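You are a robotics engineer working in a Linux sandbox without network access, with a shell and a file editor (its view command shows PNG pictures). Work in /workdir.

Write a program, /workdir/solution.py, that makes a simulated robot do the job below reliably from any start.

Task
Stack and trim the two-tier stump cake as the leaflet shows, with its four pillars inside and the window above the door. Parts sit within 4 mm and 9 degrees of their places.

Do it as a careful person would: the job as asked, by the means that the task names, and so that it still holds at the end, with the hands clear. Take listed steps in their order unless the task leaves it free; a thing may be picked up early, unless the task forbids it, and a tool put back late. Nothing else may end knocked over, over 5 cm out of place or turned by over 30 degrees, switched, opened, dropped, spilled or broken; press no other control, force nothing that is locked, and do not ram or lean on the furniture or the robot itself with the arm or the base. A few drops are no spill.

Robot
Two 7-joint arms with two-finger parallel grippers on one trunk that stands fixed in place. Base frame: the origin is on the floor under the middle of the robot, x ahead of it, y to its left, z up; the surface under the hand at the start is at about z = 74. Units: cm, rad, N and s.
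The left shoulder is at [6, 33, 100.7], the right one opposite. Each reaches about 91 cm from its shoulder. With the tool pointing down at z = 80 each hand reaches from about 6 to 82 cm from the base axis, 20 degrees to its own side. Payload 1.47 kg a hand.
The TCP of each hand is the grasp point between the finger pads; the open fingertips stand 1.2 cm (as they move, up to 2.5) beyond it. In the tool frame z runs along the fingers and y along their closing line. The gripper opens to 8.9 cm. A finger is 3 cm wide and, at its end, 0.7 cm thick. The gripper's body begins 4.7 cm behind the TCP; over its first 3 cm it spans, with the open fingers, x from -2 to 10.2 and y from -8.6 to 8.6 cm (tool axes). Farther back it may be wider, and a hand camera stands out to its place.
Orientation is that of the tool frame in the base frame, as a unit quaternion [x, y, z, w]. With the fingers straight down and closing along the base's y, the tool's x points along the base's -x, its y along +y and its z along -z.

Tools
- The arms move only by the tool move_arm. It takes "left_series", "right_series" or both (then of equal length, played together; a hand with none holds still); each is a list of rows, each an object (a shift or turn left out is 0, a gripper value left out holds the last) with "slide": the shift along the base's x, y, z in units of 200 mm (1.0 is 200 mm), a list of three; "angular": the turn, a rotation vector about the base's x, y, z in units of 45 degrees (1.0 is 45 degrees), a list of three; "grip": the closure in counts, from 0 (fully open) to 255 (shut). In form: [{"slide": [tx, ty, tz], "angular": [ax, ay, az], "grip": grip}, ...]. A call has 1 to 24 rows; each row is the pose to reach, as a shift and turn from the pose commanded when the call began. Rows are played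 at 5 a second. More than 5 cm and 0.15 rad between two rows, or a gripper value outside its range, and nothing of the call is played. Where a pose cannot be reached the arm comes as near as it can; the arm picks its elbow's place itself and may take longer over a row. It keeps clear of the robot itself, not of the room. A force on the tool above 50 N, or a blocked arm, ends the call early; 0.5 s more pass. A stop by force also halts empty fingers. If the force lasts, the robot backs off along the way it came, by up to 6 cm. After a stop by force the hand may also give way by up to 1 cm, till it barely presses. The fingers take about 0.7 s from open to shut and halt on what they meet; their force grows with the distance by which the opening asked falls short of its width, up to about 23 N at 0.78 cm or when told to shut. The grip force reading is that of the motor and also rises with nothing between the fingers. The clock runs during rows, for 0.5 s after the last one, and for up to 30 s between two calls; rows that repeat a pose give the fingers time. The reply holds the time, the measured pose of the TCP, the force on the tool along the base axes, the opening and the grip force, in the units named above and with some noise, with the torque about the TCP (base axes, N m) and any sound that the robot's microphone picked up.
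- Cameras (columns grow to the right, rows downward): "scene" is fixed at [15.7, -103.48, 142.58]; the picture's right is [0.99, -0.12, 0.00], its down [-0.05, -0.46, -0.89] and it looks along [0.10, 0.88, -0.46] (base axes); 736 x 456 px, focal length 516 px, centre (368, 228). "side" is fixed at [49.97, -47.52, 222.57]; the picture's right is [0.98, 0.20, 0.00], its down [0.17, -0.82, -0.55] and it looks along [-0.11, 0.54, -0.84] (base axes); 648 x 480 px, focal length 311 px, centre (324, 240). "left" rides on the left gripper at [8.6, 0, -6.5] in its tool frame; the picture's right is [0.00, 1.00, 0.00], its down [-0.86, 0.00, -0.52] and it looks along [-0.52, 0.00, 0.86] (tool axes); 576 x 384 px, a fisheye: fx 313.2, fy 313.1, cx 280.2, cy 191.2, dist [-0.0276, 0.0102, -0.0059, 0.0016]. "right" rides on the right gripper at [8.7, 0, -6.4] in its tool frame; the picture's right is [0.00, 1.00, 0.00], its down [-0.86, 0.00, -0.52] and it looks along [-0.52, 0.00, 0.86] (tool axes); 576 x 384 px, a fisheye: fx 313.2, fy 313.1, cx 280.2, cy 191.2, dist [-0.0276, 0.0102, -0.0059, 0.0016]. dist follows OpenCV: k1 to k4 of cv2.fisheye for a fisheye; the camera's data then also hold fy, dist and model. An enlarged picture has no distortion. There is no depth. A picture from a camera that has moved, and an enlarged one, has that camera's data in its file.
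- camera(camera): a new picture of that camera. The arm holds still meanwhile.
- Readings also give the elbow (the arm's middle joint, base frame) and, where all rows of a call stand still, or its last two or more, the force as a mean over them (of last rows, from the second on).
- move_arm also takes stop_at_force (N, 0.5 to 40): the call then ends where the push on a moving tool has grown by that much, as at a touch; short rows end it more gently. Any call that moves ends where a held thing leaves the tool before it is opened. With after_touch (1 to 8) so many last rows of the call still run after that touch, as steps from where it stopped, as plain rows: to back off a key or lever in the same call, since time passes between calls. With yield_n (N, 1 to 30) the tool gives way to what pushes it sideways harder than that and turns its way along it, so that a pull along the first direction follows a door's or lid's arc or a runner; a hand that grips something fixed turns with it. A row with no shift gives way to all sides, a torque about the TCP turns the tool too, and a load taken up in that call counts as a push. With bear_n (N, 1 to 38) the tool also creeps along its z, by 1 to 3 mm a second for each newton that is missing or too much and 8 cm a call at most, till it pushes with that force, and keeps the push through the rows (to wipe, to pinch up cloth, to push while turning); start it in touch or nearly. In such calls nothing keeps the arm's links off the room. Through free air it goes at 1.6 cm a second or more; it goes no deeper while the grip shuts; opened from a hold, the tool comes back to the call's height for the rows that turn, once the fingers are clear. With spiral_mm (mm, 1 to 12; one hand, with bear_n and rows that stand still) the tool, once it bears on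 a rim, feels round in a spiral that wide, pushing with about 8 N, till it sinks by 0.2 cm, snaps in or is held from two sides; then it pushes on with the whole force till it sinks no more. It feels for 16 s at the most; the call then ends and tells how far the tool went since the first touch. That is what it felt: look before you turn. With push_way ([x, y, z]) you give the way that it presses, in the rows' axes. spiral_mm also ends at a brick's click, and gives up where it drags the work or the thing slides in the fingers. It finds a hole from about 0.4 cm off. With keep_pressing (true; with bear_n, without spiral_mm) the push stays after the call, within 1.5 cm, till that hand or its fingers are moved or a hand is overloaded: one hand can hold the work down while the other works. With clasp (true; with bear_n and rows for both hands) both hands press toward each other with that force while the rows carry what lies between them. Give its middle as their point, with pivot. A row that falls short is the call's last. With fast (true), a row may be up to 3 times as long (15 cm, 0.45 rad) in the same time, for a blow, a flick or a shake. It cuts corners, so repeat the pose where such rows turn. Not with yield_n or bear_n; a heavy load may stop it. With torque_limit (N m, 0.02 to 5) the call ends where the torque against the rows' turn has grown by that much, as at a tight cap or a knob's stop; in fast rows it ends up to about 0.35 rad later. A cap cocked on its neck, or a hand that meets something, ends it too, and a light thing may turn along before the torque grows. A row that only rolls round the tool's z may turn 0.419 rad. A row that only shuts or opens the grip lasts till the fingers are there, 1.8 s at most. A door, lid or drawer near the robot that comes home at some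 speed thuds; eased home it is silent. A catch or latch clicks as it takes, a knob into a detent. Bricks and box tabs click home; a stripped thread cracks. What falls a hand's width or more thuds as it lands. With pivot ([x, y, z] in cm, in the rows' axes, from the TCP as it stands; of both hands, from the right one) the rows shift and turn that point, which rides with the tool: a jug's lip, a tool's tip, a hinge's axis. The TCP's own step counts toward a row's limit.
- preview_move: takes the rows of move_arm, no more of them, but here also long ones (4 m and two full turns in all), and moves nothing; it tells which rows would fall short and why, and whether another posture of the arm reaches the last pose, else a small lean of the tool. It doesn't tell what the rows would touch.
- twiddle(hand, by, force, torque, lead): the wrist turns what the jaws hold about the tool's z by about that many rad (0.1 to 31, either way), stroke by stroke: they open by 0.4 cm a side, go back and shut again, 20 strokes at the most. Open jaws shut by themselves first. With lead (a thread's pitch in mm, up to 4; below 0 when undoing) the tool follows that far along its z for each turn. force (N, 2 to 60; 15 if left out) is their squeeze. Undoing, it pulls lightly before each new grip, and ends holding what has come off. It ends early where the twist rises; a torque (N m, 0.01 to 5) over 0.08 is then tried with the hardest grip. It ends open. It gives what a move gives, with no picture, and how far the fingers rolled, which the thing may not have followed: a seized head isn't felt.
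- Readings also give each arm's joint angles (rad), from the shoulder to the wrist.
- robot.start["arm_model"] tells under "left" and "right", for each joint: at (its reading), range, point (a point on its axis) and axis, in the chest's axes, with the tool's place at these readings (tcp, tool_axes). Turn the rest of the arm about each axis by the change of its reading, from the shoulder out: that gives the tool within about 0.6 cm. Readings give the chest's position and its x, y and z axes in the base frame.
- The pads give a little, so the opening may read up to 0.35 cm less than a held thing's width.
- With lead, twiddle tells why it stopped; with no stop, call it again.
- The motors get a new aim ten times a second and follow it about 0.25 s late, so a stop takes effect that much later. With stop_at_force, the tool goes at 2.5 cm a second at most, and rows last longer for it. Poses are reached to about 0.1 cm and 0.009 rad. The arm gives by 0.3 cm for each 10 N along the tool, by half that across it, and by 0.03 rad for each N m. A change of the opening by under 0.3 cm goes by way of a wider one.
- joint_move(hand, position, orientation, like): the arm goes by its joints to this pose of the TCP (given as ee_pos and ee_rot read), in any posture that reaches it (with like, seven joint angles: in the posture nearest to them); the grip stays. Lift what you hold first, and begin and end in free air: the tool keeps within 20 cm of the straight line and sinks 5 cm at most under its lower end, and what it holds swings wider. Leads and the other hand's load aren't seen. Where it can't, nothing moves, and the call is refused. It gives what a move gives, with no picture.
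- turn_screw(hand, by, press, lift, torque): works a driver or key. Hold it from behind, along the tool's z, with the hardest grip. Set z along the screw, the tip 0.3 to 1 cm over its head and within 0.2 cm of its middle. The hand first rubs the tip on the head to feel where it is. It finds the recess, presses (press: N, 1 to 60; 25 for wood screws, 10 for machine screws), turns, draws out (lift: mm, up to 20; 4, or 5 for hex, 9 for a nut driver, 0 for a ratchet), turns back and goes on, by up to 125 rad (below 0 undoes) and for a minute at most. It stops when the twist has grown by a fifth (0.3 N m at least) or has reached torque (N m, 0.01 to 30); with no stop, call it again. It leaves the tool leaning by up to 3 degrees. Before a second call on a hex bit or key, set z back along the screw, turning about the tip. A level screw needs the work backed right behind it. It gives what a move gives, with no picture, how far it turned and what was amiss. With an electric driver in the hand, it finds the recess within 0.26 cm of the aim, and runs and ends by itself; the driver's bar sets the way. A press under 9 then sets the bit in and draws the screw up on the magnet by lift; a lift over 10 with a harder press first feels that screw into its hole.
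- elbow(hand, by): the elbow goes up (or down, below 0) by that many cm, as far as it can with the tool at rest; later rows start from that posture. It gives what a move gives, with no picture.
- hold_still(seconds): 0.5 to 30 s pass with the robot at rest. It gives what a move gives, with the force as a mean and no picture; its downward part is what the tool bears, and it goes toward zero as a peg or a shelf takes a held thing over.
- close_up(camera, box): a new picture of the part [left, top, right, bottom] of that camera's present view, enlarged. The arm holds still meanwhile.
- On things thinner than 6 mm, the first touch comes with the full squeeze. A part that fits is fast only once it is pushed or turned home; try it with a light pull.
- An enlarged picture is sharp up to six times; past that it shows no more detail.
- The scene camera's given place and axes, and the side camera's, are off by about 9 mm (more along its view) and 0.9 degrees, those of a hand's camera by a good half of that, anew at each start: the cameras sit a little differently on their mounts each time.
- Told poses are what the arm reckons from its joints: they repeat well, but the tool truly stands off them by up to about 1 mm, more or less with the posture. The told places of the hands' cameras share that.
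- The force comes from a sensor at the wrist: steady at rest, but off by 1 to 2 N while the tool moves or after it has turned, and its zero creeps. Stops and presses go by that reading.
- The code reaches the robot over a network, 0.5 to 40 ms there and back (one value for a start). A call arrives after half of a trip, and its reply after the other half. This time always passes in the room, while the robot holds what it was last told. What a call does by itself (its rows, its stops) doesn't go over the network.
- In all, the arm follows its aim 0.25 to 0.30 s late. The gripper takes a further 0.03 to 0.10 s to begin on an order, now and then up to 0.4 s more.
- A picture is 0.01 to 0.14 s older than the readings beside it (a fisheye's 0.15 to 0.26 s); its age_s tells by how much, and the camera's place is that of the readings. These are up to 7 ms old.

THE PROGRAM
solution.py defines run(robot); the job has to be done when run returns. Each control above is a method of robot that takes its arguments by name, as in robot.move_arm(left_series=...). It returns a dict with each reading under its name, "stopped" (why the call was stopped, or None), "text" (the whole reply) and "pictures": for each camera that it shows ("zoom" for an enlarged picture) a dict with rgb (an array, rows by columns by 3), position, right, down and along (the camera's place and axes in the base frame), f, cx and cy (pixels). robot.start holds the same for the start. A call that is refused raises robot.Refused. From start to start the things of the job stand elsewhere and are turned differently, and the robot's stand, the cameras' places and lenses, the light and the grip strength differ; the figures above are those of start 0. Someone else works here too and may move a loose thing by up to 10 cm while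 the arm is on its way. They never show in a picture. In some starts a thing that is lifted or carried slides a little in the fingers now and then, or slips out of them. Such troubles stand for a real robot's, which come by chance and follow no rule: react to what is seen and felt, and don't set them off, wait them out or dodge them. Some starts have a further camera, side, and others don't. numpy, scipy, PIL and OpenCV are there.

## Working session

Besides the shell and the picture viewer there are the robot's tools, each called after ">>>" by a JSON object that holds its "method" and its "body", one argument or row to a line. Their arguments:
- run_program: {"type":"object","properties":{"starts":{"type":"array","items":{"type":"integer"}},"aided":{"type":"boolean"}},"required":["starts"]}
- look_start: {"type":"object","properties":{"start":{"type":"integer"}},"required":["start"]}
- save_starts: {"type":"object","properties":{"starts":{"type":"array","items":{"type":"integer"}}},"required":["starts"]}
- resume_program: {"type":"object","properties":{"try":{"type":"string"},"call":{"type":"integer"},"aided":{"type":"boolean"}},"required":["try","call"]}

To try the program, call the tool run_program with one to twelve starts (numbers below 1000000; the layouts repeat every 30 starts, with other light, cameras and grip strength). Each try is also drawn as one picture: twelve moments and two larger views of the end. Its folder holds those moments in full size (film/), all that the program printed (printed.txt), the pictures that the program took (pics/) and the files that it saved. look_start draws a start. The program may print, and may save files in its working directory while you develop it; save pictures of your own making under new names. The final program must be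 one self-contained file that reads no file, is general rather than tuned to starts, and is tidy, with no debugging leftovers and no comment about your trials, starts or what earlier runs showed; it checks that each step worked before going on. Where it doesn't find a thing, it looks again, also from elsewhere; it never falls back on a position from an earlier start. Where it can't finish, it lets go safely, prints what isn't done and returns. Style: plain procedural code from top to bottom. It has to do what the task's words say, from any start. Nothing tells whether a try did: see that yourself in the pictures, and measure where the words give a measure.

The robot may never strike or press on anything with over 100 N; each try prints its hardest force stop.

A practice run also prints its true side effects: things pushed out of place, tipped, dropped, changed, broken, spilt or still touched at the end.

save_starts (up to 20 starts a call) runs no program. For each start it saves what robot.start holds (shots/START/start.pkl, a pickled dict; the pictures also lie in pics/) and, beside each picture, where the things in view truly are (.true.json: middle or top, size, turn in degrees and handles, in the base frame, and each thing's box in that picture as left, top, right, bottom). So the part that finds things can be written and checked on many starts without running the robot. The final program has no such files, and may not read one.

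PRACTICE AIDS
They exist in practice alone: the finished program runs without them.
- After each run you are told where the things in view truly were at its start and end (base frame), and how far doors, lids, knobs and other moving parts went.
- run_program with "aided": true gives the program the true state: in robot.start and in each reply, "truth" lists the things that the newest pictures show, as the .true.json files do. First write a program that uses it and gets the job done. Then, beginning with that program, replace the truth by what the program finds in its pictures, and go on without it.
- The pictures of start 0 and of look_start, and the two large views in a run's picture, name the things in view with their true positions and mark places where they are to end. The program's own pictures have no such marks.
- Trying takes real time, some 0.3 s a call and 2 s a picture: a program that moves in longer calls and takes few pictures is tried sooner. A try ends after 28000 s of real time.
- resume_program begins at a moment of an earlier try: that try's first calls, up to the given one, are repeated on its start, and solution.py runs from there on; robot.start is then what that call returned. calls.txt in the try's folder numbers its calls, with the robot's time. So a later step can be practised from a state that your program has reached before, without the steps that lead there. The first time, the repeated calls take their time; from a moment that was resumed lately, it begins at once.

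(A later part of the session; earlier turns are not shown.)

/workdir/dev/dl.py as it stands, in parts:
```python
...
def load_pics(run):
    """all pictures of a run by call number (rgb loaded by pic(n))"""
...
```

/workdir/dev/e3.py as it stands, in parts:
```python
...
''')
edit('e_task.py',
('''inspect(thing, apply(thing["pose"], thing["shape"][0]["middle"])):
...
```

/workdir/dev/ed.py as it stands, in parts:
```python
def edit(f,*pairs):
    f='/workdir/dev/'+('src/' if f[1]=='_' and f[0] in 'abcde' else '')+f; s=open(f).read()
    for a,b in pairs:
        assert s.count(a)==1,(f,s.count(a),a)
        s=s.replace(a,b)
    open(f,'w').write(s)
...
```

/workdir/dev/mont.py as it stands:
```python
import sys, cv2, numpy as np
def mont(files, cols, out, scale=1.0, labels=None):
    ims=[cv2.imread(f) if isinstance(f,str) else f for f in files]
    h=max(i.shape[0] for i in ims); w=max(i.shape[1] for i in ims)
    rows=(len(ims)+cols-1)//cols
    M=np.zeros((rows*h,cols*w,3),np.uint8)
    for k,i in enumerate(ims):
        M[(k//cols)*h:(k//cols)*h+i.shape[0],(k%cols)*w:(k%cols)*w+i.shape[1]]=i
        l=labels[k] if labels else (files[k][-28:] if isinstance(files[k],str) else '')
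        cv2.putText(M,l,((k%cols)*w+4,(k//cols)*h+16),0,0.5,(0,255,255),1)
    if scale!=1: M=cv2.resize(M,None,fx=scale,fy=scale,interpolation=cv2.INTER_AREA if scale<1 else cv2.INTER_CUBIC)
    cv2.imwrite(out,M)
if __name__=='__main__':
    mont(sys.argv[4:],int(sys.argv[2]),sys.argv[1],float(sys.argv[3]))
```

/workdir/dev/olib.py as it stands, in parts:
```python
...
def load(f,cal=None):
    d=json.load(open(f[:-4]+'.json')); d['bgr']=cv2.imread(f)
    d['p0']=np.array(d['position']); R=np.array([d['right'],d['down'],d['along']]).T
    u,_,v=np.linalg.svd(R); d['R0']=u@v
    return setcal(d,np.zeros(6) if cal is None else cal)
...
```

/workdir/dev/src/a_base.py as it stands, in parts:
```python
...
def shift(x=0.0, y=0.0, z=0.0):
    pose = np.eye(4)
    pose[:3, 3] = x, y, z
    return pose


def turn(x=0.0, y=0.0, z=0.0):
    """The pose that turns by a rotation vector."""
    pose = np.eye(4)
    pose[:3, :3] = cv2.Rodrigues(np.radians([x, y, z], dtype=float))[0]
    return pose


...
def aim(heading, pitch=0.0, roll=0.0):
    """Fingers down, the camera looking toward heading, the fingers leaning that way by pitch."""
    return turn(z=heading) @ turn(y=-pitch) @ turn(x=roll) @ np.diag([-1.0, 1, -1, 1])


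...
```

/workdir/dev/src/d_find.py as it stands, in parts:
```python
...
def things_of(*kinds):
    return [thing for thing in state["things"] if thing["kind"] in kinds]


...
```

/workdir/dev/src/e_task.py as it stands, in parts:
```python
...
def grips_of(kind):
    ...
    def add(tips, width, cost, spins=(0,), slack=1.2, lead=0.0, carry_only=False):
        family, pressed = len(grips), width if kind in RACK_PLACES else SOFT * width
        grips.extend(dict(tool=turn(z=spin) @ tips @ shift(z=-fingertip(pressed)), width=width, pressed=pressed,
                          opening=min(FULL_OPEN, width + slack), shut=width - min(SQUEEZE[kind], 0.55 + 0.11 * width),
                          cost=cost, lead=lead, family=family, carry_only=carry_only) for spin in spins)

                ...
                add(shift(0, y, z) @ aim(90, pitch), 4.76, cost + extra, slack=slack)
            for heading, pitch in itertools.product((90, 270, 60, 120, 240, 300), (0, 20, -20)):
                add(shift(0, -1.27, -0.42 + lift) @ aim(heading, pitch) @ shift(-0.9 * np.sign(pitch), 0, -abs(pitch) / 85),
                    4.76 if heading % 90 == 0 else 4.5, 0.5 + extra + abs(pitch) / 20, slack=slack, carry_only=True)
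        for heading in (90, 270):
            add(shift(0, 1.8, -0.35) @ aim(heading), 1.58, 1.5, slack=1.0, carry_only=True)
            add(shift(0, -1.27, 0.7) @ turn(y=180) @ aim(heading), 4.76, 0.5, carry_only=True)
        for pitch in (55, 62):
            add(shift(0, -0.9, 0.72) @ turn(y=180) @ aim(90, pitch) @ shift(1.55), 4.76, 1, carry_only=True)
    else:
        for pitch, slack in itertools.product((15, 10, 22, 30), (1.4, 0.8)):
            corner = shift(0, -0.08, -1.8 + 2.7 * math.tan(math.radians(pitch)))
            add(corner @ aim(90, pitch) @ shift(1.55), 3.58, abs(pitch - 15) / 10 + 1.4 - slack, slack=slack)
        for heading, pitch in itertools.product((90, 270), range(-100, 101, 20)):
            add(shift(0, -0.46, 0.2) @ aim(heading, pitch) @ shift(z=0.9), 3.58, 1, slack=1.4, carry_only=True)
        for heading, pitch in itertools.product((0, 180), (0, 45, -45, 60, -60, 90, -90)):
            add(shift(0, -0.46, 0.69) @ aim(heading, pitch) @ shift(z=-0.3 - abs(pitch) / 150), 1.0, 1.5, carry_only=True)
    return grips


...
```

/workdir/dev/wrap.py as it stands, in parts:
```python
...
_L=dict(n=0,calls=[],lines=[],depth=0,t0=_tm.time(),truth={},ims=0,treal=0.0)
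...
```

```bash
cd /workdir/dev; cat wrap.py; cat build.sh; cat t39.py; cat x_drop2.py; cat lg2.sh; ls ../ ; ls ../tries 2>/dev/null | tail -5
```

```text
# ================================================================ DEV ONLY
import pickle as _pk, time as _tm, os as _os, traceback as _tb, functools as _ft, sys as _sys
_L=dict(n=0,calls=[],lines=[],depth=0,t0=_tm.time(),truth={},ims=0,treal=0.0)
_OUT=_os.environ.get('DEVOUT','.')
def _log(*a):
    _L['lines'].append('%4d %5.0f '%(_L['n'],state.get('readings',{}).get('time_s',0))+' '*_L['depth']+' '.join(str(x) for x in a))
def _r(v,n=2): return np.round(np.asarray(v,float),n).tolist()
def _ps(T): return None if T is None else '%s h%.1f t%.1f'%(_r(T[:3,3]),math.degrees(math.atan2(T[1,0],T[0,0])),tilt_of(T))
def _six(D): return _r(D[:3,3])+_r(turn_of(D),1)
_call0=call
def call(control,**kw):
    t=_tm.time(); _L['n']+=1
    try: r=_call0(control,**kw)
    except Exception as e:
        _L['calls'].append((control,kw,('refused',str(e)))); _log('REFUSED',control,str(e)[:200]); raise
    _L['treal']+=_tm.time()-t
    _L['calls'].append((control,kw,{k:(v if k!='pictures' else {a:{c:d for c,d in b.items() if c!='rgb'} for a,b in v.items()}) for k,v in r.items()}))
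    if r['stopped']:
        h='left' if 'left_series' in kw or kw.get('hand')=='left' else 'right'
        _log('stop',str(r['stopped'])[:90] if 'changed by as much' not in r['stopped'] else 'touch',kw.get('stop_at_force'),_r(tool_of(h)[:3,3]),'F',r.get(h+'_wrist_force'))
    for l in r['text'].split('\n'):
        if 'sound' in l.lower() or 'thud' in l or 'heard' in l: _log('SOUND',l[:150])
    return r
_L['fits']=[]; _L['pics']=[]
def _slim(p): return {k:v for k,v in p.items() if k!='rgb' and isinstance(k,str) and k not in COLOURS}
def _kind(shape): return next((k for k,v in SHAPES.items() if v is shape),shape)
_rp0=read_picture
def read_picture(*a):
    p=_rp0(*a); p['n']=_L['n']; _L['pics'].append(_slim(p)); return p
_fit0=fit
def fit(pics,shape,pose,sigma,others=(),reach=0.6,axes=None):
    P,q=_fit0(pics,shape,pose,sigma,others,reach,axes)
    who=_sys._getframe(1).f_code.co_name
    if who=='best_fit': who=_sys._getframe(2).f_code.co_name+'+'
    if who!='recognise' and not any(f['n']==_L['n'] and f['who']==who for f in _L['fits'][-1:]):
        _L['fits'].append(dict(n=_L['n'],who=who,pics=[_slim(p) for p in pics],kind=_kind(shape),pose=pose,sigma=sigma,others=list(others),reach=reach,axes=axes,out=P,q=q,tint=state['table tint']))
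    if who not in('recognise',):
        A=pose if axes is None else axes
        _log('fit',who,_six(inv(A)@P@inv(pose)@A),'sup %.2f'%q)
        _save(pics[-1],shape,P,others,who)
    return P,q
def _save(pic,shape,P,others,who):
    im=np.ascontiguousarray(pic['rgb'][...,::-1].clip(0,255).astype(np.uint8))
    e=find_edges(pic,shape,P,list(others),0.12)
    if e:
        w=apply(P,e['points'])
        for u,r,k in zip(project(pic,w),misfit(e,w),e['worth']):
            cv2.circle(im,tuple(np.round(u*4).astype(int)),6 if pic['dist'] is None else 2,(0,255,0) if abs(r)<.07 and k>.12 else (255,0,255),-1,cv2.LINE_AA,2)
    cv2.imwrite(_OUT+'/f%04d_%s.jpg'%(_L['n'],who),im,[1,85])
def _trace(name,show=None,pre=None):
    f=globals()[name]
    def g(*a,**k):
        if pre: _log(name,pre(*a,**k))
        _L['depth']+=1
        try: r=f(*a,**k)
        finally: _L['depth']-=1
        s=show(r,*a,**k) if show else r
        if s is not None: _log(name,'->',s)
        return r
    globals()[name]=g
def _rec(r,thing,look,pics,mid):
    _save(pics[-1],thing['shape'],r[0],[],'rec%d'%_L['ims']); _L['ims']+=1
    return '%s %s %.2f n%d'%(look,_ps(r[0]),r[1],len(pics))
_trace('recognise',_rec)
_ls0=least_squares
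def least_squares(*a):
    o=_ls0(*a); _log('cost %.0f'%o.cost); return o
_trace('calibrate',lambda r,c:'%s %s '%(r,_ps(c['pose']))+' '.join('%s %s'%(_six(state['mount'][h]),_r(state['bias'][h])) for h in HANDS))
_trace('find_tier',lambda r,k,p,*a,**kw:'%s %s %.2f'%(k,_ps(r[0]),r[1]) if _L['depth']!=1 or state['surveys'] else None)
_trace('find_rack',lambda r,*a:str(_ps(r)))
_trace('find_leaflet',lambda r,*a:_ps(r))
_trace('find_ring',lambda r,*a:str(_ps(r)))
_trace('find_boards',lambda r,*a:[(_ps(p),_r(s[0]['corners'][-1,:2]*2,1)) for p,s in r])
_trace('free_move',lambda r,h,g:None if r else 'FAILED %s to %s from %s'%(h,_ps(g),_ps(tool_of(h))))
_trace('go_to_best',lambda r,*a:None if r else 'FAILED')
_trace('plan_for',lambda r,t,g:'NONE' if r is None else '%s fam%d c%.1f final %s w%.1f pick %s put %s'%(r['hand'],r['grip']['family'],r['cost'],r['final'],r['grip']['opening'],_ps(t['pose']@r['grip']['tool']),_ps(r['target']@r['grip']['tool'])))
_MID={'door':('door',(0,0,-.1)),'fungus':('fungus',(0,-.125,.15)),'toadstool':('toadstool',(0,0,.92)),'pillar':('pillar',(0,0,4.575)),'tier':('small',(0,0,2.65)),'candle':('candle',(0,0,3.75)),'cake':('large',(0,0,-5.1))}
def _err(kind,P):
    T=next((c[2]['truth'] for c in _L['calls'][::-1] if c[0] in('camera','close_up') and 'truth' in c[2]),None)
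    if T is None or P is None: return ''
    T=[t for t in (T['things'] if isinstance(T,dict) else T) if _MID[kind][0] in t['name'] and 'board' not in t['name']]
    if not T: return 'unseen'
    c=apply(P,_MID[kind][1]); t=min(T,key=lambda t:norm(c-t['centre']))
    return 'ERR %s yaw %.0f/%.0f tilt %.0f/%.0f'%(_r(c-t['centre']),math.degrees(math.atan2(P[1,0],P[0,0])),t['yaw'],tilt_of(P),t['tilt'])
_trace('grasp',lambda r,t,h,g:'%s open %.2f gf %.1f at %s %s'%(r,opening_of(h),state['readings'][h+'_grip_force'],_ps(t['pose']),_err(t['kind'],t['pose'])))
_trace('measure_held',lambda r,t,g:'%s %s'%(r,_err(t['kind'],tool_of(t['held'][0])@t['held'][1])))
_trace('measure_base',lambda r,b,*a:'%s %s'%(r,_err(b['kind'],b['pose'])))
_trace('sits',lambda r,t,h,g:'%s %s %s'%(r if r=='home' else 'FALSE '+str(r),_six(inv(g)@t['pose']),_err(t['kind'],t['pose'])))
_fi0=feel_in
def feel_in(t,g,goal,d):
    for line in _fi0(t,g,goal,d):
        _log('feel_in -> in at %s'%_six(inv(goal)@tool_of(t['held'][0])@t['held'][1])); yield line
    _log('feel_in -> FAILED')
_trace('push_home',lambda r,t,g,goal,*a:'%s end %s'%(r,_six(inv(goal)@tool_of(t['held'][0])@t['held'][1])))
for _n in('inspect','locate','insert','measure_upright','lift','glide','swing'): _trace(_n,lambda r,*a,**k:None if r else 'FALSE')
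_trace('push_clear',lambda r,t:_ps(t['pose']),lambda t:_ps(t['pose']))
_trace('take_stock',lambda r:None,lambda:'')
_trace('set_down',lambda r,*a:None,lambda t,g,p,*a:_ps(p))
_trace('fit_part',lambda r,*a:None if r else 'FAILED',lambda k,b,s:'=== '+k)
_L.update(step=0,skip=0,resume=None)
_fp0=fit_part
def fit_part(*a):
    _L['step']+=1
    if _L['step']<=_L['skip']: return True
    _pk.dump((_L['step'],_L['n'],dict({k:v for k,v in state.items() if k not in('robot','survey','readings')},readings={k:v for k,v in state['readings'].items() if k!='pictures'},first={h:dict(_slim(p),rgb=p['rgb'].astype(np.uint8)) for h,p in state['first'].items()})),open(_OUT+'/state_%04d.pkl'%_L['n'],'wb'))
    return _fp0(*a)
_prep0=prepare
def prepare(robot):
    if not _L['resume']: return _prep0(robot)
    step,_L['n0'],s=_pk.load(open(_L['resume'],'rb')); _L['skip']=step-1
    s.setdefault('bias',{h:np.zeros(7) for h in HANDS}); state.update(s); state['robot']=robot; state['readings'].update(robot.start)
    for t in state['things']:
        if t['kind'] in SHAPES: t['shape']=SHAPES[t['kind']]
        t.setdefault('moves',0); t.setdefault('rough',False); t.setdefault('lost',None)
    return True
_run0=run
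def run(robot):
    try: _run0(robot)
    except BaseException: _log(_tb.format_exc()); print(_tb.format_exc()[-700:])
    open(_OUT+'/log.txt','w').write('\n'.join(_L['lines'])+'\n')
    _pk.dump((_L['calls'],robot.start),open(_OUT+'/calls.pkl','wb'))
    _pk.dump(_L['fits'],open(_OUT+'/fits.pkl','wb'))
    _pk.dump(dict(pics=[_slim(p) for p in _L['pics']],tint=state['table tint'],mount=state['mount'],bias=state['bias'],table=state['table']),open(_OUT+'/pics.pkl','wb'))
    bad=[l[11:].strip()[:60] for l in _L['lines'] if any(w in l for w in('FAIL','FALSE','REFUSED','NONE','False','SOUND'))]
    print('calls',_L['n'],'sim %.0f real %.0f robot %.0f'%(state['readings']['time_s'],_tm.time()-_L['t0'],_L['treal']),'flags',len(bad),bad[:4])
#!/bin/bash
cd /workdir/dev
if [ "$1" = final ]; then cat src/*.py > ../solution.py; else cat src/*.py wrap.py $1 > ../solution.py; fi
python3 -m py_compile ../solution.py && wc -l ../solution.py
from t35 import *
import dl
def g(hands,choices):
    c=sorted(choices,key=lambda c:c[0]); print(' push choices',len(c),[(round(a,1),ps(p)) for a,p in c[:3]])
dl.go_to_best=g
def rest(th,x,y,R,z=0):
    T=shift(x,y,0)@R; T[2,3]=state['table']+z-corners_of(th['shape'],T)[:,2].min(); th['pose']=T; th['base']=None; th['rough']=False; th['misses']=[]; th['moves']=0
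def go(th,goal):
    for k in range(3):
        p=show(th,goal)
        if p is None: t0=time.time(); push_clear(th); print('  %.0fs'%(time.time()-t0)); return
        if p['final']: return
        th['pose']=p['target']; th['moves']+=1; print('   ->',ps(th['pose']))
        if th['kind']=='fungus' and 30<tilt_of(th['pose'])<100: return
load_state('017_start9',310); cake=things_of('cake')[0]; th=things_of('door')[0]
for x,y,R in ((44.65,23.8,turn(z=35)@turn(y=90)),(44.65,23.8,turn(z=200)@turn(y=-90)),(46.95,17.47,turn(z=-130.6)@turn(x=126)),(40,30,turn(z=20)@turn(x=112))):
    rest(th,x,y,R); go(th,cake['pose']@DOOR_SLOT)
load_state('017_start9',604); cake=things_of('cake')[0]; th=[t for t in things_of('fungus') if not t['done']][0]
for yaw in (137,-43):
    rest(th,55.7,-11.3,turn(z=yaw)@turn(y=180)); go(th,cake['pose']@FUNGUS_SLOTS[2])
load_state('017_start9',775); cake=things_of('cake')[0]; th=[t for t in things_of('toadstool') if not t['done']][0]
rest(th,72,22.9,turn(z=148)@turn(x=158)); go(th,cake['pose']@shift(*TOADSTOOL_HOLES[1]))
load_state('016_start7',110); cake=things_of('cake')[0]
P=[t for t in things_of('pillar') if not t['done']]; th=P[0]; rest(th,66.46,17.77,turn(z=9.9-180)@turn(y=90)); go(th,cake['pose']@shift(*PILLAR_HOLES[1],-9))
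load_state('017_start5',710); cake=things_of('cake')[0]; th=[t for t in things_of('fungus') if not t['done']][0]
rest(th,47.36,8.18,turn(z=17),10.2); go(th,cake['pose']@FUNGUS_SLOTS[1])
_DROP={2,4,6,8,10,11,12,13,14}
_play0=play
def play(hand,rows,**o):
    if _sys._getframe(1).f_code.co_name=='glide' and load_of(hand) and _L['step'] in _DROP:
        t=load_of(hand)[0]; k=t['kind']; _DROP.discard(_L['step'])
        if 'rng' not in _L: _L['rng']=np.random.default_rng(int(abs(state['robot'].start['left_ee_pos'][0])*100))
        n=int(_L['rng'].integers(1,min(len(rows),14)+1))
        _play0(hand,rows[:n]); w=opening_of(hand)
        set_opening(hand,w+1.0); set_opening(hand,max(0.2,w-0.6))
        _log('INJECTED drop',k,_ps(tool_of(hand)@t['held'][1])); return False
    return _play0(hand,rows,**o)
_fp1=fit_part
def fit_part(kind,base,seat):
    if not _fp1(kind,base,seat):
        t=max((t for t in things_of(kind) if not t['done']),key=lambda t:(t['pose'] is None,len(t['misses']))); t['done']=True
        if t['pose'] is None: t['pose']=shift(z=-100)
    return True
#!/bin/bash
./lg.sh "$@" | grep -v "measure_base ->\|measure_held -> True\|insert -> FALSE\|glide -> FALSE\|find_rack\|stop touch\|feel_in -> in\|push_home -> True\|recognise.* n[134]$\|calibrate\|cost \|find_leaflet\|fit hole" | grep -v "REFUSED joint\|swing ->\|REFUSED move_arm row 1\|sits -> home\|grasp -> True\|SOUND heard: thud$" | sed "s#final True ##; s#final False#RELAY#; s# put .*##" | cut -c1-120
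__pycache__
dev
pics
runs
shots
solution.py
start0
```

```bash
cd /workdir/dev; cat ed.py resume.sh lg.sh t35.py; cat > e4.py <<'EOF'
from ed import *
edit('e_task.py',
("""            add(shift(0, -0.9, 0.72) @ turn(y=180) @ aim(90, pitch) @ shift(1.55), 4.76, 1, carry_only=True)""",
"""            add(shift(0, -0.9, 0.72) @ turn(y=180) @ aim(270, -pitch) @ shift(1.55), 4.76, 1, carry_only=True)"""),
("""        for heading, pitch in itertools.product((0, 180), (0, 45, -45, 60, -60, 90, -90)):""",
"""        for heading, pitch in ((90, -45), (90, -60), (270, 45), (270, 60)):
            add(shift(0, 1.25, -0.35) @ aim(heading, pitch), 1.58, 1.5, slack=1.0, carry_only=True)
        for heading, pitch in itertools.product((0, 180), (0, 45, -45, 60, -60, 90, -90)):"""))
EOF
python3 e4.py; ./build.sh; OMP_NUM_THREADS=1 python3 t39.py; ls ../runs | tail -8
```

```text
def edit(f,*pairs):
    f='/workdir/dev/'+('src/' if f[1]=='_' and f[0] in 'abcde' else '')+f; s=open(f).read()
    for a,b in pairs:
        assert s.count(a)==1,(f,s.count(a),a)
        s=s.replace(a,b)
    open(f,'w').write(s)
def swap(f,start,end,new):
    f='/workdir/dev/'+('src/' if f[1]=='_' and f[0] in 'abcde' else '')+f; s=open(f).read(); a=s.index(start); b=s.index(end,a+1) if end else len(s)
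    open(f,'w').write(s[:a]+new+s[b:])
#!/bin/bash
# resume.sh STATEFILE [extra.py]
cd /workdir/dev
cat src/*.py wrap.py > ../solution.py; echo "_L['resume']='$(realpath $1)'" >> ../solution.py; [ -n "$2" ] && cat $2 >> ../solution.py
python3 -m py_compile ../solution.py && wc -l ../solution.py
#!/bin/bash
# lg.sh RUN FROM TO
awk -v a=$2 -v b=${3:-99999} '$1>=a && $1<=b' $(ls -d /workdir/runs/$1* | head -1)/log.txt | grep -v "fit measure_base\|fit sits\|fit grasp\|fit measure_held\|find_tier\|fit calibrate\|fit find_rack\|find_boards" | sed 's/  */ /g; s/; the commanded pose is now the None//' | cut -c1-170
from dl import *
def load_state(run,n):
    f=max((f for f in glob.glob('/workdir/runs/%s/state_*.pkl'%run) if int(f[-8:-4])<=n))
    step,_,s=pickle.load(open(f,'rb')); state.update(s)
    for t in state['things']:
        if t['kind'] in SHAPES: t['shape']=SHAPES[t['kind']]
        t.setdefault('lost',None)
def ps(T): return '%s h%.0f t%.0f'%(T[:3,3].round(1),heading_of(T),tilt_of(T))
def show(th,goal):
    t0=time.time(); p=plan_for(th,goal)
    print(th['kind'],ps(th['pose']),'%.0fs'%(time.time()-t0),None if p is None else (p['hand'],p['grip']['family'],round(p['cost'],1),p['final'],ps(th['pose']@p['grip']['tool']),ps(p['target']@p['grip']['tool'])))
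    return p
if __name__=='__main__':
  for r,pose in ((5,shift(59.4,24.3,74)),(6,shift(57.4,7.05,75.2)),(7,shift(66.46,17.77,74.85)@turn(z=9.9-180)@turn(y=90)),(3,shift(60.62,28.21,77.68)@turn(z=-78.6)@turn(y=90))):
    run='016_start%d'%r
    load_state(run,110); pic,ns,calls=load_pics(run)
    pics=[pic(n) for n in ns if 110<n<=136 and pic(n)['dist'] is not None][:6]
    rack=things_of('rack')[0]
    P=[t for t in things_of('pillar') if not t['done']]; th=P[0]; old=th['pose']; th['base']=None; th['pose']=None
    print(r,[(ps(p),round(s,2)) for p,s in find_standing('pillar',pics,table_grid())])
    th['pose']=pose
    show(th,things_of('cake')[0]['pose']@shift(*PILLAR_HOLES[1],-9))
    for t in things_of('pillar','candle'):
        if not t['done']: t['pose']=None
    print([(ps(p),round(s,2)) for k in RACK_PLACES for p,s in find_standing(k,pics,table_grid())])
  load_state('016_start3',558)
  th=[t for t in things_of('fungus') if not t['done']][0]
  show(th,things_of('cake')[0]['pose']@FUNGUS_SLOTS[2])
  th['pose']=shift(43.29,41.15,74.59)@turn(z=7)
  show(th,things_of('cake')[0]['pose']@FUNGUS_SLOTS[2])
1875 ../solution.py
door [44.6 23.8 75.9] h35 t90 2s ('left', 35, np.float64(6.6), False, '[47.3 25.1 78.1] h-145 t135', '[41.  24.2 79.6] h90 t135')
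   -> [41.4 22.  76.7] h-90 t0
door [41.4 22.  76.7] h-90 t0 1s ('right', 0, np.float64(2.7), True, '[39.2 22.  77.6] h180 t165', '[47.5 11.1 78.9] h174 t165')
door [44.6 23.8 75.9] h-160 t90 2s ('left', 38, np.float64(6.6), False, '[46.6 25.  78.7] h20 t150', '[41.  19.2 79. ] h90 t120')
   -> [41.4 22.  76.7] h-90 t0
door [41.4 22.  76.7] h-90 t0 1s ('right', 0, np.float64(2.7), True, '[39.2 22.  77.6] h180 t165', '[47.5 11.1 78.9] h174 t165')
door [47.  17.5 76.2] h-131 t126 8s None
 push choices 20 [(np.float64(5.3), '[48.4 21.2 83.7] h60 t180'), (np.float64(5.3), '[48.4 21.2 83.7] h-120 t180'), (np.float64(5.3), '[44.4 14.3 83.7] h-120 t180')]
  5s
door [40.  30.  75.8] h20 t112 8s ('right', 29, np.float64(13.9), False, '[40.1 29.7 76.8] h110 t168', '[40.7 21.7 76.8] h20 t168')
   -> [41.1 21.9 75.8] h-70 t112
door [41.1 21.9 75.8] h-70 t112 4s ('right', 32, np.float64(11.2), False, '[38.8 21.  78.1] h20 t113', '[ 43.5 -47.   78.1] h90 t135')
   -> [ 43.5 -50.   76.7] h-0 t0
door [ 43.5 -50.   76.7] h-0 t0 1s ('right', 0, np.float64(2.7), True, '[ 43.5 -52.2  77.6] h-90 t165', '[47.5 11.1 78.9] h174 t165')
fungus [ 55.7 -11.3  74.9] h-43 t180 11s ('left', 133, np.float64(12.4), False, '[ 56.6 -10.4  76.5] h47 t180', '[41.1 -0.3 76.5] h-135 t180')
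   -> [42.   0.6 74.9] h135 t180
fungus [42.   0.6 74.9] h135 t180 7s ('left', 137, np.float64(12.4), False, '[40.5 -1.  76.6] h45 t118', '[47.1 49.7 78.4] h45 t136')
   -> [45.5 48.  76.7] h135 t74
fungus [ 55.7 -11.3  74.9] h137 t180 11s ('right', 137, np.float64(19.0), False, '[ 54.2 -12.9  76.6] h47 t118', '[ 47.8 -40.   78.4] h-0 t136')
   -> [ 45.5 -40.   76.7] h90 t74
toadstool [72.  22.9 77.8] h148 t158 12s ('left', 432, np.float64(8.4), False, '[72.1 25.1 78.2] h-122 t109', '[45.5 50.1 77. ] h90 t163')
   -> [45.5 49.9 74.8] h10 t73
toadstool [45.5 49.9 74.8] h10 t73 3s ('left', 0, np.float64(2.6), True, '[45.5 46.7 77.2] h90 t145', '[51.5  5.4 88. ] h-171 t142')
pillar [66.5 17.8 74.9] h-170 t90 5s ('left', 126, np.float64(12.5), False, '[65.1 17.5 76.6] h-170 t180', '[46.4 42.2 76.6] h145 t180')
   -> [47.5 41.4 74.9] h145 t90
pillar [47.5 41.4 74.9] h145 t90 2s ('left', 72, np.float64(9.5), True, '[40.5 46.3 76.9] h-35 t135', '[53.9  1.7 83.8] h180 t135')
fungus [47.4  8.2 84.7] h17 t0 37s None
 push choices 86 [(np.float64(-2.5), '[50.   3.7 93.9] h-45 t180'), (np.float64(-2.5), '[50.   3.7 93.9] h135 t180'), (np.float64(-2.0), '[49.7  4.  93.9] h45 t180')]
  11s
016_start3
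016_start5
016_start6
016_start7
017_start5
017_start7
017_start8
017_start9
```

```bash
cd /workdir/dev; grep -n "door" ../runs/017_start*/log.txt | grep -v "plan_for" | cut -c1-150 | head -50; cat dl.py | head -60
```

```text
../runs/017_start5/log.txt:24:  64    82  recognise -> door [37.92, 42.37, 75.92] h37.3 t44.2 0.72 n3
../runs/017_start5/log.txt:58: 133   200   recognise -> door [37.89, 42.45, 75.94] h37.2 t44.8 0.75 n2
../runs/017_start5/log.txt:131: 265   408   recognise -> door [37.95, 42.37, 76.03] h37.5 t43.6 0.79 n3
../runs/017_start5/log.txt:151: 327   504    recognise -> door [37.92, 42.41, 75.99] h36.9 t44.9 0.69 n2
../runs/017_start5/log.txt:175: 380   594    recognise -> door [37.84, 42.47, 75.8] h36.9 t43.8 0.74 n2
../runs/017_start5/log.txt:216: 446   710 fit_part === door
../runs/017_start5/log.txt:217: 456   723    recognise -> door [37.94, 42.43, 75.88] h37.4 t42.8 0.95 n2
../runs/017_start5/log.txt:222: 469   745       INJECTED drop door [48.7, 29.33, 90.91] h-27.7 t30.0
../runs/017_start5/log.txt:232: 497   781   recognise -> door [52.6, 31.89, 75.81] h-35.3 t90.4 0.54 n3
../runs/017_start5/log.txt:239: 507   809    recognise -> door [52.56, 31.89, 75.68] h-32.5 t90.0 0.86 n2
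../runs/017_start5/log.txt:244: 522   841    recognise -> door [51.77, 32.27, 75.75] h-33.8 t91.2 0.83 n2
../runs/017_start5/log.txt:249: 534   867    recognise -> door [50.74, 32.47, 75.57] h149.4 t89.9 0.43 n2
../runs/017_start5/log.txt:250: 538   873    recognise -> door [50.59, 32.55, 75.64] h-58.5 t91.0 0.45 n3
../runs/017_start5/log.txt:255: 553   904    recognise -> door [52.24, 34.01, 75.79] h-142.9 t95.2 0.83 n2
../runs/017_start5/log.txt:260: 565   929    recognise -> door [52.0, 36.03, 75.75] h-108.3 t94.3 0.90 n2
../runs/017_start5/log.txt:265: 577   955    recognise -> door [51.62, 38.65, 75.79] h-106.3 t94.1 0.86 n2
../runs/017_start5/log.txt:270: 589   982    recognise -> door [49.81, 42.03, 75.73] h-138.9 t94.5 0.77 n2
../runs/017_start5/log.txt:275: 600  1006    recognise -> door [50.67, 44.3, 75.84] h-118.0 t94.3 0.92 n2
../runs/017_start5/log.txt:280: 613  1034    recognise -> door [49.99, 44.15, 75.64] h-10.8 t90.2 0.85 n2
../runs/017_start5/log.txt:285: 625  1061    recognise -> door [50.47, 44.26, 75.76] h-103.3 t94.0 0.91 n2
../runs/017_start5/log.txt:290: 636  1086    recognise -> door [50.0, 44.18, 75.72] h-10.1 t89.7 0.90 n2
../runs/017_start5/log.txt:294: 642  1098    recognise -> door [50.0, 44.21, 75.68] h-12.0 t90.2 0.91 n2
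../runs/017_start5/log.txt:299: 654  1124    recognise -> door [50.08, 44.46, 75.84] h-122.1 t94.2 0.94 n2
../runs/017_start5/log.txt:303: 660  1137    recognise -> door [50.11, 44.44, 75.73] h-95.9 t93.7 0.88 n2
../runs/017_start5/log.txt:307: 665  1148    recognise -> door [50.15, 44.45, 75.75] h-94.1 t93.5 0.91 n2
../runs/017_start7/log.txt:24:  65    82  recognise -> door [56.43, 48.67, 76.64] h-69.0 t0.8 0.58 n3
../runs/017_start7/log.txt:64: 138   206   recognise -> door [56.44, 48.66, 76.64] h-68.6 t1.1 0.61 n3
../runs/017_start7/log.txt:115: 214   313    recognise -> door [56.42, 48.71, 76.61] h-70.0 t2.1 0.55 n3
../runs/017_start7/log.txt:150: 312   461    recognise -> door [56.44, 48.66, 76.64] h-68.5 t0.6 0.59 n3
../runs/017_start7/log.txt:168: 359   536    recognise -> door [56.43, 48.66, 76.61] h-68.8 t1.7 0.62 n3
../runs/017_start7/log.txt:559: 895  1200   recognise -> door [56.43, 48.68, 76.62] h-69.9 t0.3 0.57 n2
../runs/017_start7/log.txt:854:1190  1653 fit_part === door
../runs/017_start7/log.txt:855:1201  1666    recognise -> door [56.42, 48.61, 76.73] h-68.7 t0.7 0.93 n2
../runs/017_start7/log.txt:860:1213  1687     INJECTED drop door [49.23, 48.7, 81.79] h-28.3 t0.2
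../runs/017_start7/log.txt:863:1220  1695    recognise -> door [49.38, 48.71, 76.68] h-28.6 t0.4 0.90 n2
../runs/017_start8/log.txt:24:  66    84  recognise -> door [45.28, 41.3, 76.64] h80.1 t0.2 0.66 n3
../runs/017_start8/log.txt:57: 135   206   recognise -> door [45.28, 41.3, 76.65] h79.7 t0.6 0.73 n2
../runs/017_start8/log.txt:118: 265   440 fit_part === door
../runs/017_start8/log.txt:119: 275   454    recognise -> door [45.27, 41.26, 76.61] h79.8 t0.6 0.87 n2
../runs/017_start8/log.txt:124: 288   476       INJECTED drop door [56.61, 28.17, 91.75] h-3.1 t7.1
../runs/017_start8/log.txt:134: 316   516   recognise -> door [56.34, 26.83, 76.65] h-2.9 t1.8 0.57 n4
../runs/017_start8/log.txt:140: 325   543    recognise -> door [56.3, 26.77, 76.67] h-3.0 t0.6 0.90 n2
../runs/017_start8/log.txt:148: 346   576    recognise -> door [49.86, 43.99, 76.59] h1.1 t0.4 0.74 n2
../runs/017_start8/log.txt:277: 492   769    recognise -> door [49.86, 43.92, 76.55] h2.0 t1.3 0.74 n2
../runs/017_start9/log.txt:24:  65    88  recognise -> door [39.72, 16.09, 76.73] h-176.2 t2.0 0.46 n4
../runs/017_start9/log.txt:58: 134   203   recognise -> door [39.72, 16.06, 76.71] h-175.4 t1.1 0.47 n3
../runs/017_start9/log.txt:107: 236   386   recognise -> door [39.69, 16.07, 76.72] h-175.6 t0.8 0.51 n5
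../runs/017_start9/log.txt:148: 305   518 fit_part === door
../runs/017_start9/log.txt:149: 316   534    recognise -> door [39.79, 16.0, 76.77] h-175.8 t0.3 0.91 n2
../runs/017_start9/log.txt:153: 334   566       INJECTED drop door [50.07, 13.07, 91.6] h-123.8 t5.3
"""offline helpers: loads the src pieces into this namespace"""
import glob,json,pickle,os,sys,time
_d=os.path.dirname(os.path.abspath(__file__))
for _f in sorted(glob.glob(_d+'/src/*.py')): exec(compile(open(_f).read(),_f,'exec'))
from mont import mont
np.set_printoptions(precision=3,suppress=True,linewidth=160)
def reset():
    state.update({'bias':{h:np.zeros(7) for h in HANDS},'mount':{h:np.eye(4) for h in HANDS},'table':74.0,'table tint':{},'fisheye':{}})
def load_start(n):
    reset(); s=pickle.load(open(f'/workdir/shots/{n}/start.pkl','rb')); out={}
    state['readings']=dict(s); state['arm']={h:read_arm(s,h) for h in HANDS}
    for h in HANDS:
        out[h]=read_picture(h,s['pictures'][h]); state['table tint'][h]=table_tint(out[h])
    return s,out
def load_png(f,hand,opening=8.88):
    d=json.load(open(f[:-4]+'.json')); d['rgb']=cv2.imread(f)[...,::-1]
    p=read_picture(hand,d,np.eye(4),opening); return read_picture(hand,d,p['told']@inv(LENS),opening)
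def draw(pic,shape,pose,others=(),im=None,reach=0.12):
    im=np.ascontiguousarray(pic['rgb'][...,::-1].clip(0,255).astype(np.uint8)) if im is None else im
    e=find_edges(pic,shape,pose,list(others),reach)
    if e:
        w=apply(pose,e['points'])
        for u,r,k in zip(project(pic,w),misfit(e,w),e['worth']):
            cv2.circle(im,tuple(np.round(u*4).astype(int)),6 if pic['dist'] is None else 2,(0,255,0) if abs(r)<.07 and k>.12 else (255,0,255),-1,cv2.LINE_AA,2)
    return im

def load_fits(run):
    """recorded fit inputs of a run, with their pictures"""
    run=sorted(glob.glob('/workdir/runs/%s*'%run))[0]
    calls,start=pickle.load(open(run+'/calls.pkl','rb'))
    files=dict(zip([k+1 for k,c in enumerate(calls) if c[0] in('camera','close_up') and not isinstance(c[2],tuple)],sorted((f for f in glob.glob(run+'/pics/*.png') if '/000_' not in f),key=lambda f:int(os.path.basename(f).split('_')[0]))))
    fits=pickle.load(open(run+('/fits.pkl' if os.path.exists(run+'/fits.pkl') else '/replay/fits.pkl'),'rb'))
    for f in fits:
        for p in f['pics']: p['file']=files.get(p['n'])
    return fits
def wake(f):
    state['table tint']=f['tint']
    for p in f['pics']:
        p['rgb']=cv2.GaussianBlur(np.asarray(cv2.imread(p['file'])[...,::-1],np.float32),(0,0),0.6 if p['dist'] is not None else 1.0)
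    f['shape']=SHAPES[f['kind']] if isinstance(f['kind'],str) else f['kind']
    return f
def six(D): return np.r_[D[:3,3].round(2),turn_of(D).round(1)]

def load_pics(run):
    """all pictures of a run by call number (rgb loaded by pic(n))"""
    run=sorted(glob.glob('/workdir/runs/%s*'%run))[0]
    calls,start=pickle.load(open(run+'/calls.pkl','rb'))
    files=dict(zip([k+1 for k,c in enumerate(calls) if c[0] in('camera','close_up') and not isinstance(c[2],tuple)],sorted((f for f in glob.glob(run+'/pics/*.png') if '/000_' not in f),key=lambda f:int(os.path.basename(f).split('_')[0]))))
    d=pickle.load(open(run+('/pics.pkl' if os.path.exists(run+'/pics.pkl') else '/replay/pics.pkl'),'rb'))
    state.update({'table tint':d['tint'],'mount':d['mount'],'offset':d.get('offset'),'bias':d.get('bias',{h:np.zeros(7) for h in HANDS}),'table':d['table']})
    P={p['n']:p for p in d['pics'] if p['n']}
    def pic(n):
        p=P[n]; p['file']=files[n]
        if 'rgb' not in p: p['rgb']=cv2.GaussianBlur(np.asarray(cv2.imread(p['file'])[...,::-1],np.float32),(0,0),0.6 if p['dist'] is not None else 1.0)
        t=calls[n-1][2].get('truth'); p['truth']=t['things'] if isinstance(t,dict) else t
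        return p
    return pic,sorted(P),calls
def wire(p,shape,pose,others=(),gamma=0.7):
    im=cv2.imread(p['file']); im=(255*(im/im.max())**gamma).astype(np.uint8)
    return draw(p,shape,pose,others,im)
```

```bash
cd /workdir/dev; grep "door" ../runs/017_start9/log.txt | grep -v "plan_for" | cut -c1-150 | tail -n +6| head -14; cat > t40.py <<'EOF'
from dl import *
for run,n in (('017_start9',380),('017_start9',560),('017_start9',800)):
    pic,ns,calls=load_pics(run)
    for k in [k for k in ns if k>=n][:12]:
        for t in pic(k)['truth']:
            if t['tilt']>60: print(run,k,t['name'],t['centre'],t['yaw'],t['tilt'],t.get('size'))
EOF
python3 t40.py | awk '!s[$3 $4 $5 $6 $7]++' | head -20
```

```text
 334   566       INJECTED drop door [50.07, 13.07, 91.6] h-123.8 t5.3
 361   599   recognise -> door [46.93, 17.57, 76.33] h-130.1 t126.8 0.65 n3
 372   623    recognise -> door [46.95, 17.47, 76.18] h-130.6 t126.3 0.97 n2
 391   662    recognise -> door [48.0, 21.13, 75.2] h162.5 t46.9 0.50 n2
 394   666    recognise -> door [48.01, 21.64, 75.76] h139.1 t101.3 0.93 n3
 406   695    recognise -> door [46.87, 21.9, 75.84] h-151.4 t94.1 0.93 n2
 418   723    recognise -> door [46.25, 22.5, 75.77] h121.1 t90.1 0.91 n2
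 430   750    recognise -> door [44.65, 23.8, 75.7] h125.2 t90.8 0.83 n2
 435   761    recognise -> door [44.66, 23.78, 75.76] h125.1 t90.7 0.82 n2
 440   772    recognise -> door [44.67, 23.78, 75.79] h125.3 t90.8 0.83 n2
 445   784    recognise -> door [44.65, 23.81, 75.74] h124.9 t90.7 0.83 n2
 450   795    recognise -> door [44.65, 23.77, 75.75] h125.4 t90.9 0.83 n2
 455   806    recognise -> door [44.66, 23.8, 75.79] h125.1 t90.8 0.83 n2
 460   817    recognise -> door [44.66, 23.79, 75.79] h125.1 t90.7 0.85 n2
017_start9 388 marzipan toadstool [70.3, 27.4, 75.0] 94.0 73 [3.2, 3.0, 6.1]
017_start9 388 marzipan toadstool [75.0, 43.0, 75.0] -108.0 73 [3.2, 3.0, 6.1]
017_start9 388 marzipan fairy door [48.1, 21.5, 75.8] 139.0 101 [4.0, 5.6, 5.2]
017_start9 403 marzipan fairy door [46.9, 21.8, 75.9] -152.0 94 [4.0, 5.6, 5.2]
017_start9 415 marzipan fairy door [46.3, 22.4, 75.8] 121.0 90 [4.0, 5.6, 5.2]
017_start9 427 marzipan fairy door [44.7, 23.7, 75.8] 122.0 90 [4.0, 5.6, 5.2]
017_start9 561 marzipan shelf fungus [55.7, -11.3, 74.7] 137.0 180 [4.8, 5.9, 1.5]
017_start9 800 marzipan toadstool [72.0, 22.9, 76.8] 148.0 158 [3.2, 3.0, 6.1]
```

```bash
cd /workdir/dev; ls ../runs/017_start9/state_*; sed -n '600,607p' ../runs/017_start9/calls.txt | cut -c1-150; ./resume.sh ../runs/017_start9/state_0604.pkl
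```

```text
../runs/017_start9/state_0065.pkl
../runs/017_start9/state_0093.pkl
../runs/017_start9/state_0167.pkl
../runs/017_start9/state_0196.pkl
../runs/017_start9/state_0269.pkl
../runs/017_start9/state_0305.pkl
../runs/017_start9/state_0480.pkl
../runs/017_start9/state_0515.pkl
../runs/017_start9/state_0603.pkl
../runs/017_start9/state_0689.pkl
../runs/017_start9/state_0772.pkl
../runs/017_start9/state_0902.pkl
../runs/017_start9/state_0979.pkl
../runs/017_start9/state_1059.pkl
600 1068.1 s move_arm
601 1069.3 s move_arm
602 1071.2 s move_arm
603 1071.3 s close_up
604 1074.8 s joint_move
605 1076.0 s move_arm
606 1076.0 s camera
607 1078.5 s joint_move
1876 ../solution.py
```

```bash
cd /workdir/dev; cat > x_only9.py <<'EOF'
_fp1=fit_part
def fit_part(*a):
    if _L['step']>=9: return False
    if _L['step']==8:
        for t in things_of('fungus'): t['misses']=[]
    return _fp1(*a)
EOF
./resume.sh ../runs/017_start9/state_0603.pkl x_only9.py
```

```text
1882 ../solution.py
```

>>> {"method": "resume_program", "body": {
  "try": "017_start9",
  "call": 603,
  "aided": true
}}

```text
start 9: the program ran to its end; ended at 1825 s after 409 calls; force stops 0; side effects: none; picture: runs/018_start9/film.png
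truly, at the start (base frame, cm): large stump tier middle [59.0, 9.9, 79.1], turned -96.0 degrees; cake pillar middle [63.5, 50.8, 79.1], turned -86.0 degrees; cake pillar middle [63.9, 45.6, 79.1], turned -86.0 degrees; cake pillar middle [64.2, 40.4, 79.1], turned -86.0 degrees; cake pillar middle [64.6, 35.2, 79.1], turned -86.0 degrees; small stump tier middle [60.0, -20.3, 80.6], turned -72.0 degrees; beeswax candle middle [58.2, 45.6, 78.2], turned -86.0 degrees; beeswax candle middle [58.5, 41.6, 78.2], turned -86.0 degrees; beeswax candle middle [58.8, 37.6, 78.2], turned -86.0 degrees; marzipan toadstool middle [70.3, 27.4, 75.0], turned 94.0 degrees; marzipan toadstool middle [75.0, 43.0, 75.0], turned -108.0 degrees; marzipan shelf fungus middle [46.1, -38.3, 74.7], turned -41.0 degrees; marzipan shelf fungus middle [38.8, 4.9, 74.7], turned -88.0 degrees; marzipan shelf fungus middle [57.3, -36.9, 74.7], turned 178.0 degrees; marzipan fairy door middle [39.7, 15.9, 76.6], turned -176.0 degrees; marble door board middle [48.2, 35.0, 74.4], turned -90.0 degrees
truly, at the end (base frame, cm): large stump tier middle [59.0, 9.9, 79.1], turned -96.0 degrees; cake pillar middle [63.2, 11.5, 79.8], turned -122.0 degrees; cake pillar middle [62.8, 7.4, 79.8], turned -73.0 degrees; cake pillar middle [59.2, 11.9, 79.8], turned 177.0 degrees; cake pillar middle [58.7, 7.7, 79.8], turned -69.0 degrees; small stump tier middle [61.0, 9.7, 87.0], turned -96.0 degrees; beeswax candle middle [58.2, 45.6, 78.2], turned -86.0 degrees; beeswax candle middle [58.5, 41.6, 78.2], turned -86.0 degrees; beeswax candle middle [58.8, 37.6, 78.2], turned -86.0 degrees; marzipan toadstool middle [70.3, 27.4, 75.0], turned 94.0 degrees; marzipan toadstool middle [75.0, 43.0, 75.0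], turned -108.0 degrees; marzipan shelf fungus middle [55.7, -11.3, 74.7], turned 137.0 degrees; marzipan shelf fungus middle [51.6, 3.9, 81.0], turned -51.0 degrees; marzipan shelf fungus middle [54.5, 1.5, 78.2], turned -28.0 degrees; marzipan fairy door middle [44.7, 23.7, 75.8], turned 122.0 degrees; marble door board middle [48.2, 35.0, 74.4], turned -90.0 degrees
Not done: fungus, toadstool, toadstool, candle, candle, candle
calls 409 sim 1825 real 1223 robot 429 flags 33 ['plan_for -> left fam133 c21.1 final False w6.0 pick [54.97, ', 'grasp -> False open 5.98 gf 0.1 at [55.87, -11.08, 74.88] h1', 'plan_for -> right fam135 c21.8 final False w6.0 pick [54.98,', 'grasp -> False open 5.98 gf 0.1 at [55.82, -11.14, 74.9] h13']
```

```bash
cd /workdir/dev; ./lg.sh 018_start9 0 130 | cut -c1-160 | head -80; ls ../runs/018_start9/*.jpg | head -40
```

```text
 0 1071 fit_part === fungus
 0 1071 take_stock 
 22 1098 find_rack -> [61.3, 43.04, 73.98] h-85.6 t0.0
 22 1098 recognise -> fungus [54.28, 2.0, 83.92] h15.6 t34.7 0.15 n1
 22 1098 recognise -> upturned [55.84, -11.12, 74.93] h137.6 t178.7 0.52 n4
 22 1098 recognise -> upturned [55.78, 46.85, 76.99] h92.7 t169.5 0.18 n2
 22 1098 recognise -> upturned [56.86, 19.65, 81.63] h4.1 t168.7 0.45 n1
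 22 1098 recognise -> toadstool [75.97, 42.92, 75.01] h-19.3 t74.5 0.57 n2
 22 1098 recognise -> toadstool [69.29, 26.91, 73.52] h-174.4 t77.5 0.46 n1
 34 1119 recognise -> upturned [55.84, -11.12, 74.86] h137.5 t179.2 0.65 n2
 43 1135 recognise -> upturned [55.82, -11.09, 74.88] h137.8 t179.1 0.67 n3
 43 1135 plan_for -> left fam133 c21.1 final False w6.0 pick [54.97, -12.05, 76.48] h-132.3 t179.1 put [41.14, -0.32, 76.48] h-135.0 t180.0
 55 1163 stop touch 3 [55.03, -12.02, 76.89] F [-0.3, 0.2, 0.5]
 58 1167 grasp -> False open 5.98 gf 0.1 at [55.87, -11.08, 74.88] h137.8 t179.1 ERR [0.09, 0.13, 0.03] yaw 138/137 tilt 179/180
 69 1182 recognise -> upturned [55.84, -11.1, 74.89] h137.5 t179.1 0.82 n2
 69 1182 plan_for -> right fam135 c21.8 final False w6.0 pick [54.98, -12.06, 76.49] h47.5 t179.1 put [41.14, 0.32, 76.48] h-45.0 t180.0
 76 1202 stop touch 3 [54.98, -12.1, 76.86] F [-0.2, 0.2, 0.5]
 79 1206 grasp -> False open 5.98 gf 0.1 at [55.82, -11.14, 74.9] h137.4 t179.3 ERR [0.04, 0.07, 0.05] yaw 137/137 tilt 179/180
 89 1221 recognise -> upturned [55.85, -11.15, 74.86] h137.5 t179.8 0.81 n2
 89 1221 plan_for -> right fam135 c29.0 final False w6.0 pick [54.99, -12.09, 76.48] h47.5 t179.8 put [41.14, 0.32, 76.48] h-45.0 t180.0
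 102 1251 stop touch 3 [55.01, -12.07, 76.9] F [-0.1, 0.1, 0.5]
 105 1255 grasp -> False open 5.98 gf 0.0 at [55.84, -11.15, 74.87] h137.5 t179.8 ERR [0.05, 0.06, 0.02] yaw 137/137 tilt 180/180
 115 1266 recognise -> upturned [55.86, -11.12, 74.91] h137.8 t179.7 0.81 n2
 115 1266 plan_for -> left fam133 c29.9 final False w6.0 pick [55.01, -12.06, 76.52] h-132.2 t179.7 put [41.14, -0.32, 76.48] h-135.0 t180.0
 122 1286 stop touch 3 [54.98, -12.04, 76.89] F [0.1, 0.3, 0.7]
 125 1290 grasp -> False open 5.98 gf 0.0 at [55.89, -11.1, 74.91] h137.6 t179.7 ERR [0.1, 0.1, 0.06] yaw 138/137 tilt 180/180
../runs/018_start9/f0022_find_rack.jpg
../runs/018_start9/f0022_rec0.jpg
../runs/018_start9/f0022_rec1.jpg
../runs/018_start9/f0022_rec2.jpg
../runs/018_start9/f0022_rec3.jpg
../runs/018_start9/f0022_rec4.jpg
../runs/018_start9/f0022_rec5.jpg
../runs/018_start9/f0034_rec6.jpg
../runs/018_start9/f0043_rec7.jpg
../runs/018_start9/f0052_grasp+.jpg
../runs/018_start9/f0069_rec8.jpg
../runs/018_start9/f0073_grasp+.jpg
../runs/018_start9/f0089_rec9.jpg
../runs/018_start9/f0099_grasp+.jpg
../runs/018_start9/f0115_rec10.jpg
../runs/018_start9/f0119_grasp+.jpg
../runs/018_start9/f0136_rec11.jpg
../runs/018_start9/f0145_grasp+.jpg
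../runs/018_start9/f0162_rec12.jpg
../runs/018_start9/f0166_grasp+.jpg
../runs/018_start9/f0182_rec13.jpg
../runs/018_start9/f0192_grasp+.jpg
../runs/018_start9/f0208_rec14.jpg
../runs/018_start9/f0212_grasp+.jpg
../runs/018_start9/f0229_rec15.jpg
../runs/018_start9/f0238_grasp+.jpg
../runs/018_start9/f0255_rec16.jpg
../runs/018_start9/f0259_grasp+.jpg
../runs/018_start9/f0275_rec17.jpg
../runs/018_start9/f0285_grasp+.jpg
../runs/018_start9/f0301_rec18.jpg
../runs/018_start9/f0305_grasp+.jpg
../runs/018_start9/f0322_rec19.jpg
../runs/018_start9/f0331_grasp+.jpg
../runs/018_start9/f0348_rec20.jpg
../runs/018_start9/f0352_grasp+.jpg
../runs/018_start9/f0368_rec21.jpg
../runs/018_start9/f0378_grasp+.jpg
../runs/018_start9/f0394_rec22.jpg
../runs/018_start9/f0398_grasp+.jpg
```

```bash
cd /workdir/dev; python3 - <<'EOF'
import cv2,numpy as np
ims=[cv2.resize(cv2.imread('../runs/018_start9/'+f),(520,520)) for f in ('f0052_grasp+.jpg','f0073_grasp+.jpg','f0043_rec7.jpg')]
cv2.imwrite('../pics/m1.png',np.hstack(ims))
EOF
sed -n '650,663p' ../runs/018_start9/calls.txt | cut -c1-200; python3 - <<'EOF'
import pickle
calls,start=pickle.load(open('/workdir/runs/018_start9/calls.pkl','rb'))
for k in range(51,58):
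    c=calls[k]; print(k+1,c[0],{a:b for a,b in c[1].items() if 'series' not in a}, len(c[1].get('left_series',[])), c[2].get('left_ee_pos'),c[2].get('left_opening'),c[2].get('left_wrist_force'),c[2].get('stopped'))
EOF
```

```text
650 1152.1 s joint_move
651 1153.5 s joint_move
652 1154.8 s joint_move
653 1156.2 s move_arm
654 1157.1 s move_arm
655 1157.2 s close_up
656 1158.2 s move_arm
657 1160.8 s move_arm
658 1163.0 s move_arm
659 1163.8 s move_arm
660 1164.7 s move_arm
661 1166.7 s move_arm
662 1168.3 s move_arm
663 1168.4 s close_up
52 close_up {'camera': 'left', 'box': [196, 108, 362, 274]} 0 None None None None
53 move_arm {} 2 [54.99, -12.12, 80.93] 5.98 [0.0, 0.0, 0.0] None
54 move_arm {'stop_at_force': 4} 10 [54.99, -12.15, 77.38] 5.98 [0.0, 0.2, 0.2] None
55 move_arm {'stop_at_force': 3} 10 [54.99, -12.08, 76.88] 5.98 [-0.3, 0.2, 0.5] stopped in row 9 (left hand): the force on the tool changed by as much as was asked; the commanded pose now lies on the row's line, as far along as the tool got
56 move_arm {} 1 [54.96, -12.17, 76.98] 5.98 [0.1, 0.2, -0.2] None
57 move_arm {} 2 [54.97, -12.15, 76.97] 5.98 [0.0, 0.2, -0.1] None
58 move_arm {} 7 [54.94, -12.29, 84.01] 5.98 [0.1, 0.1, -0.1] None
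```

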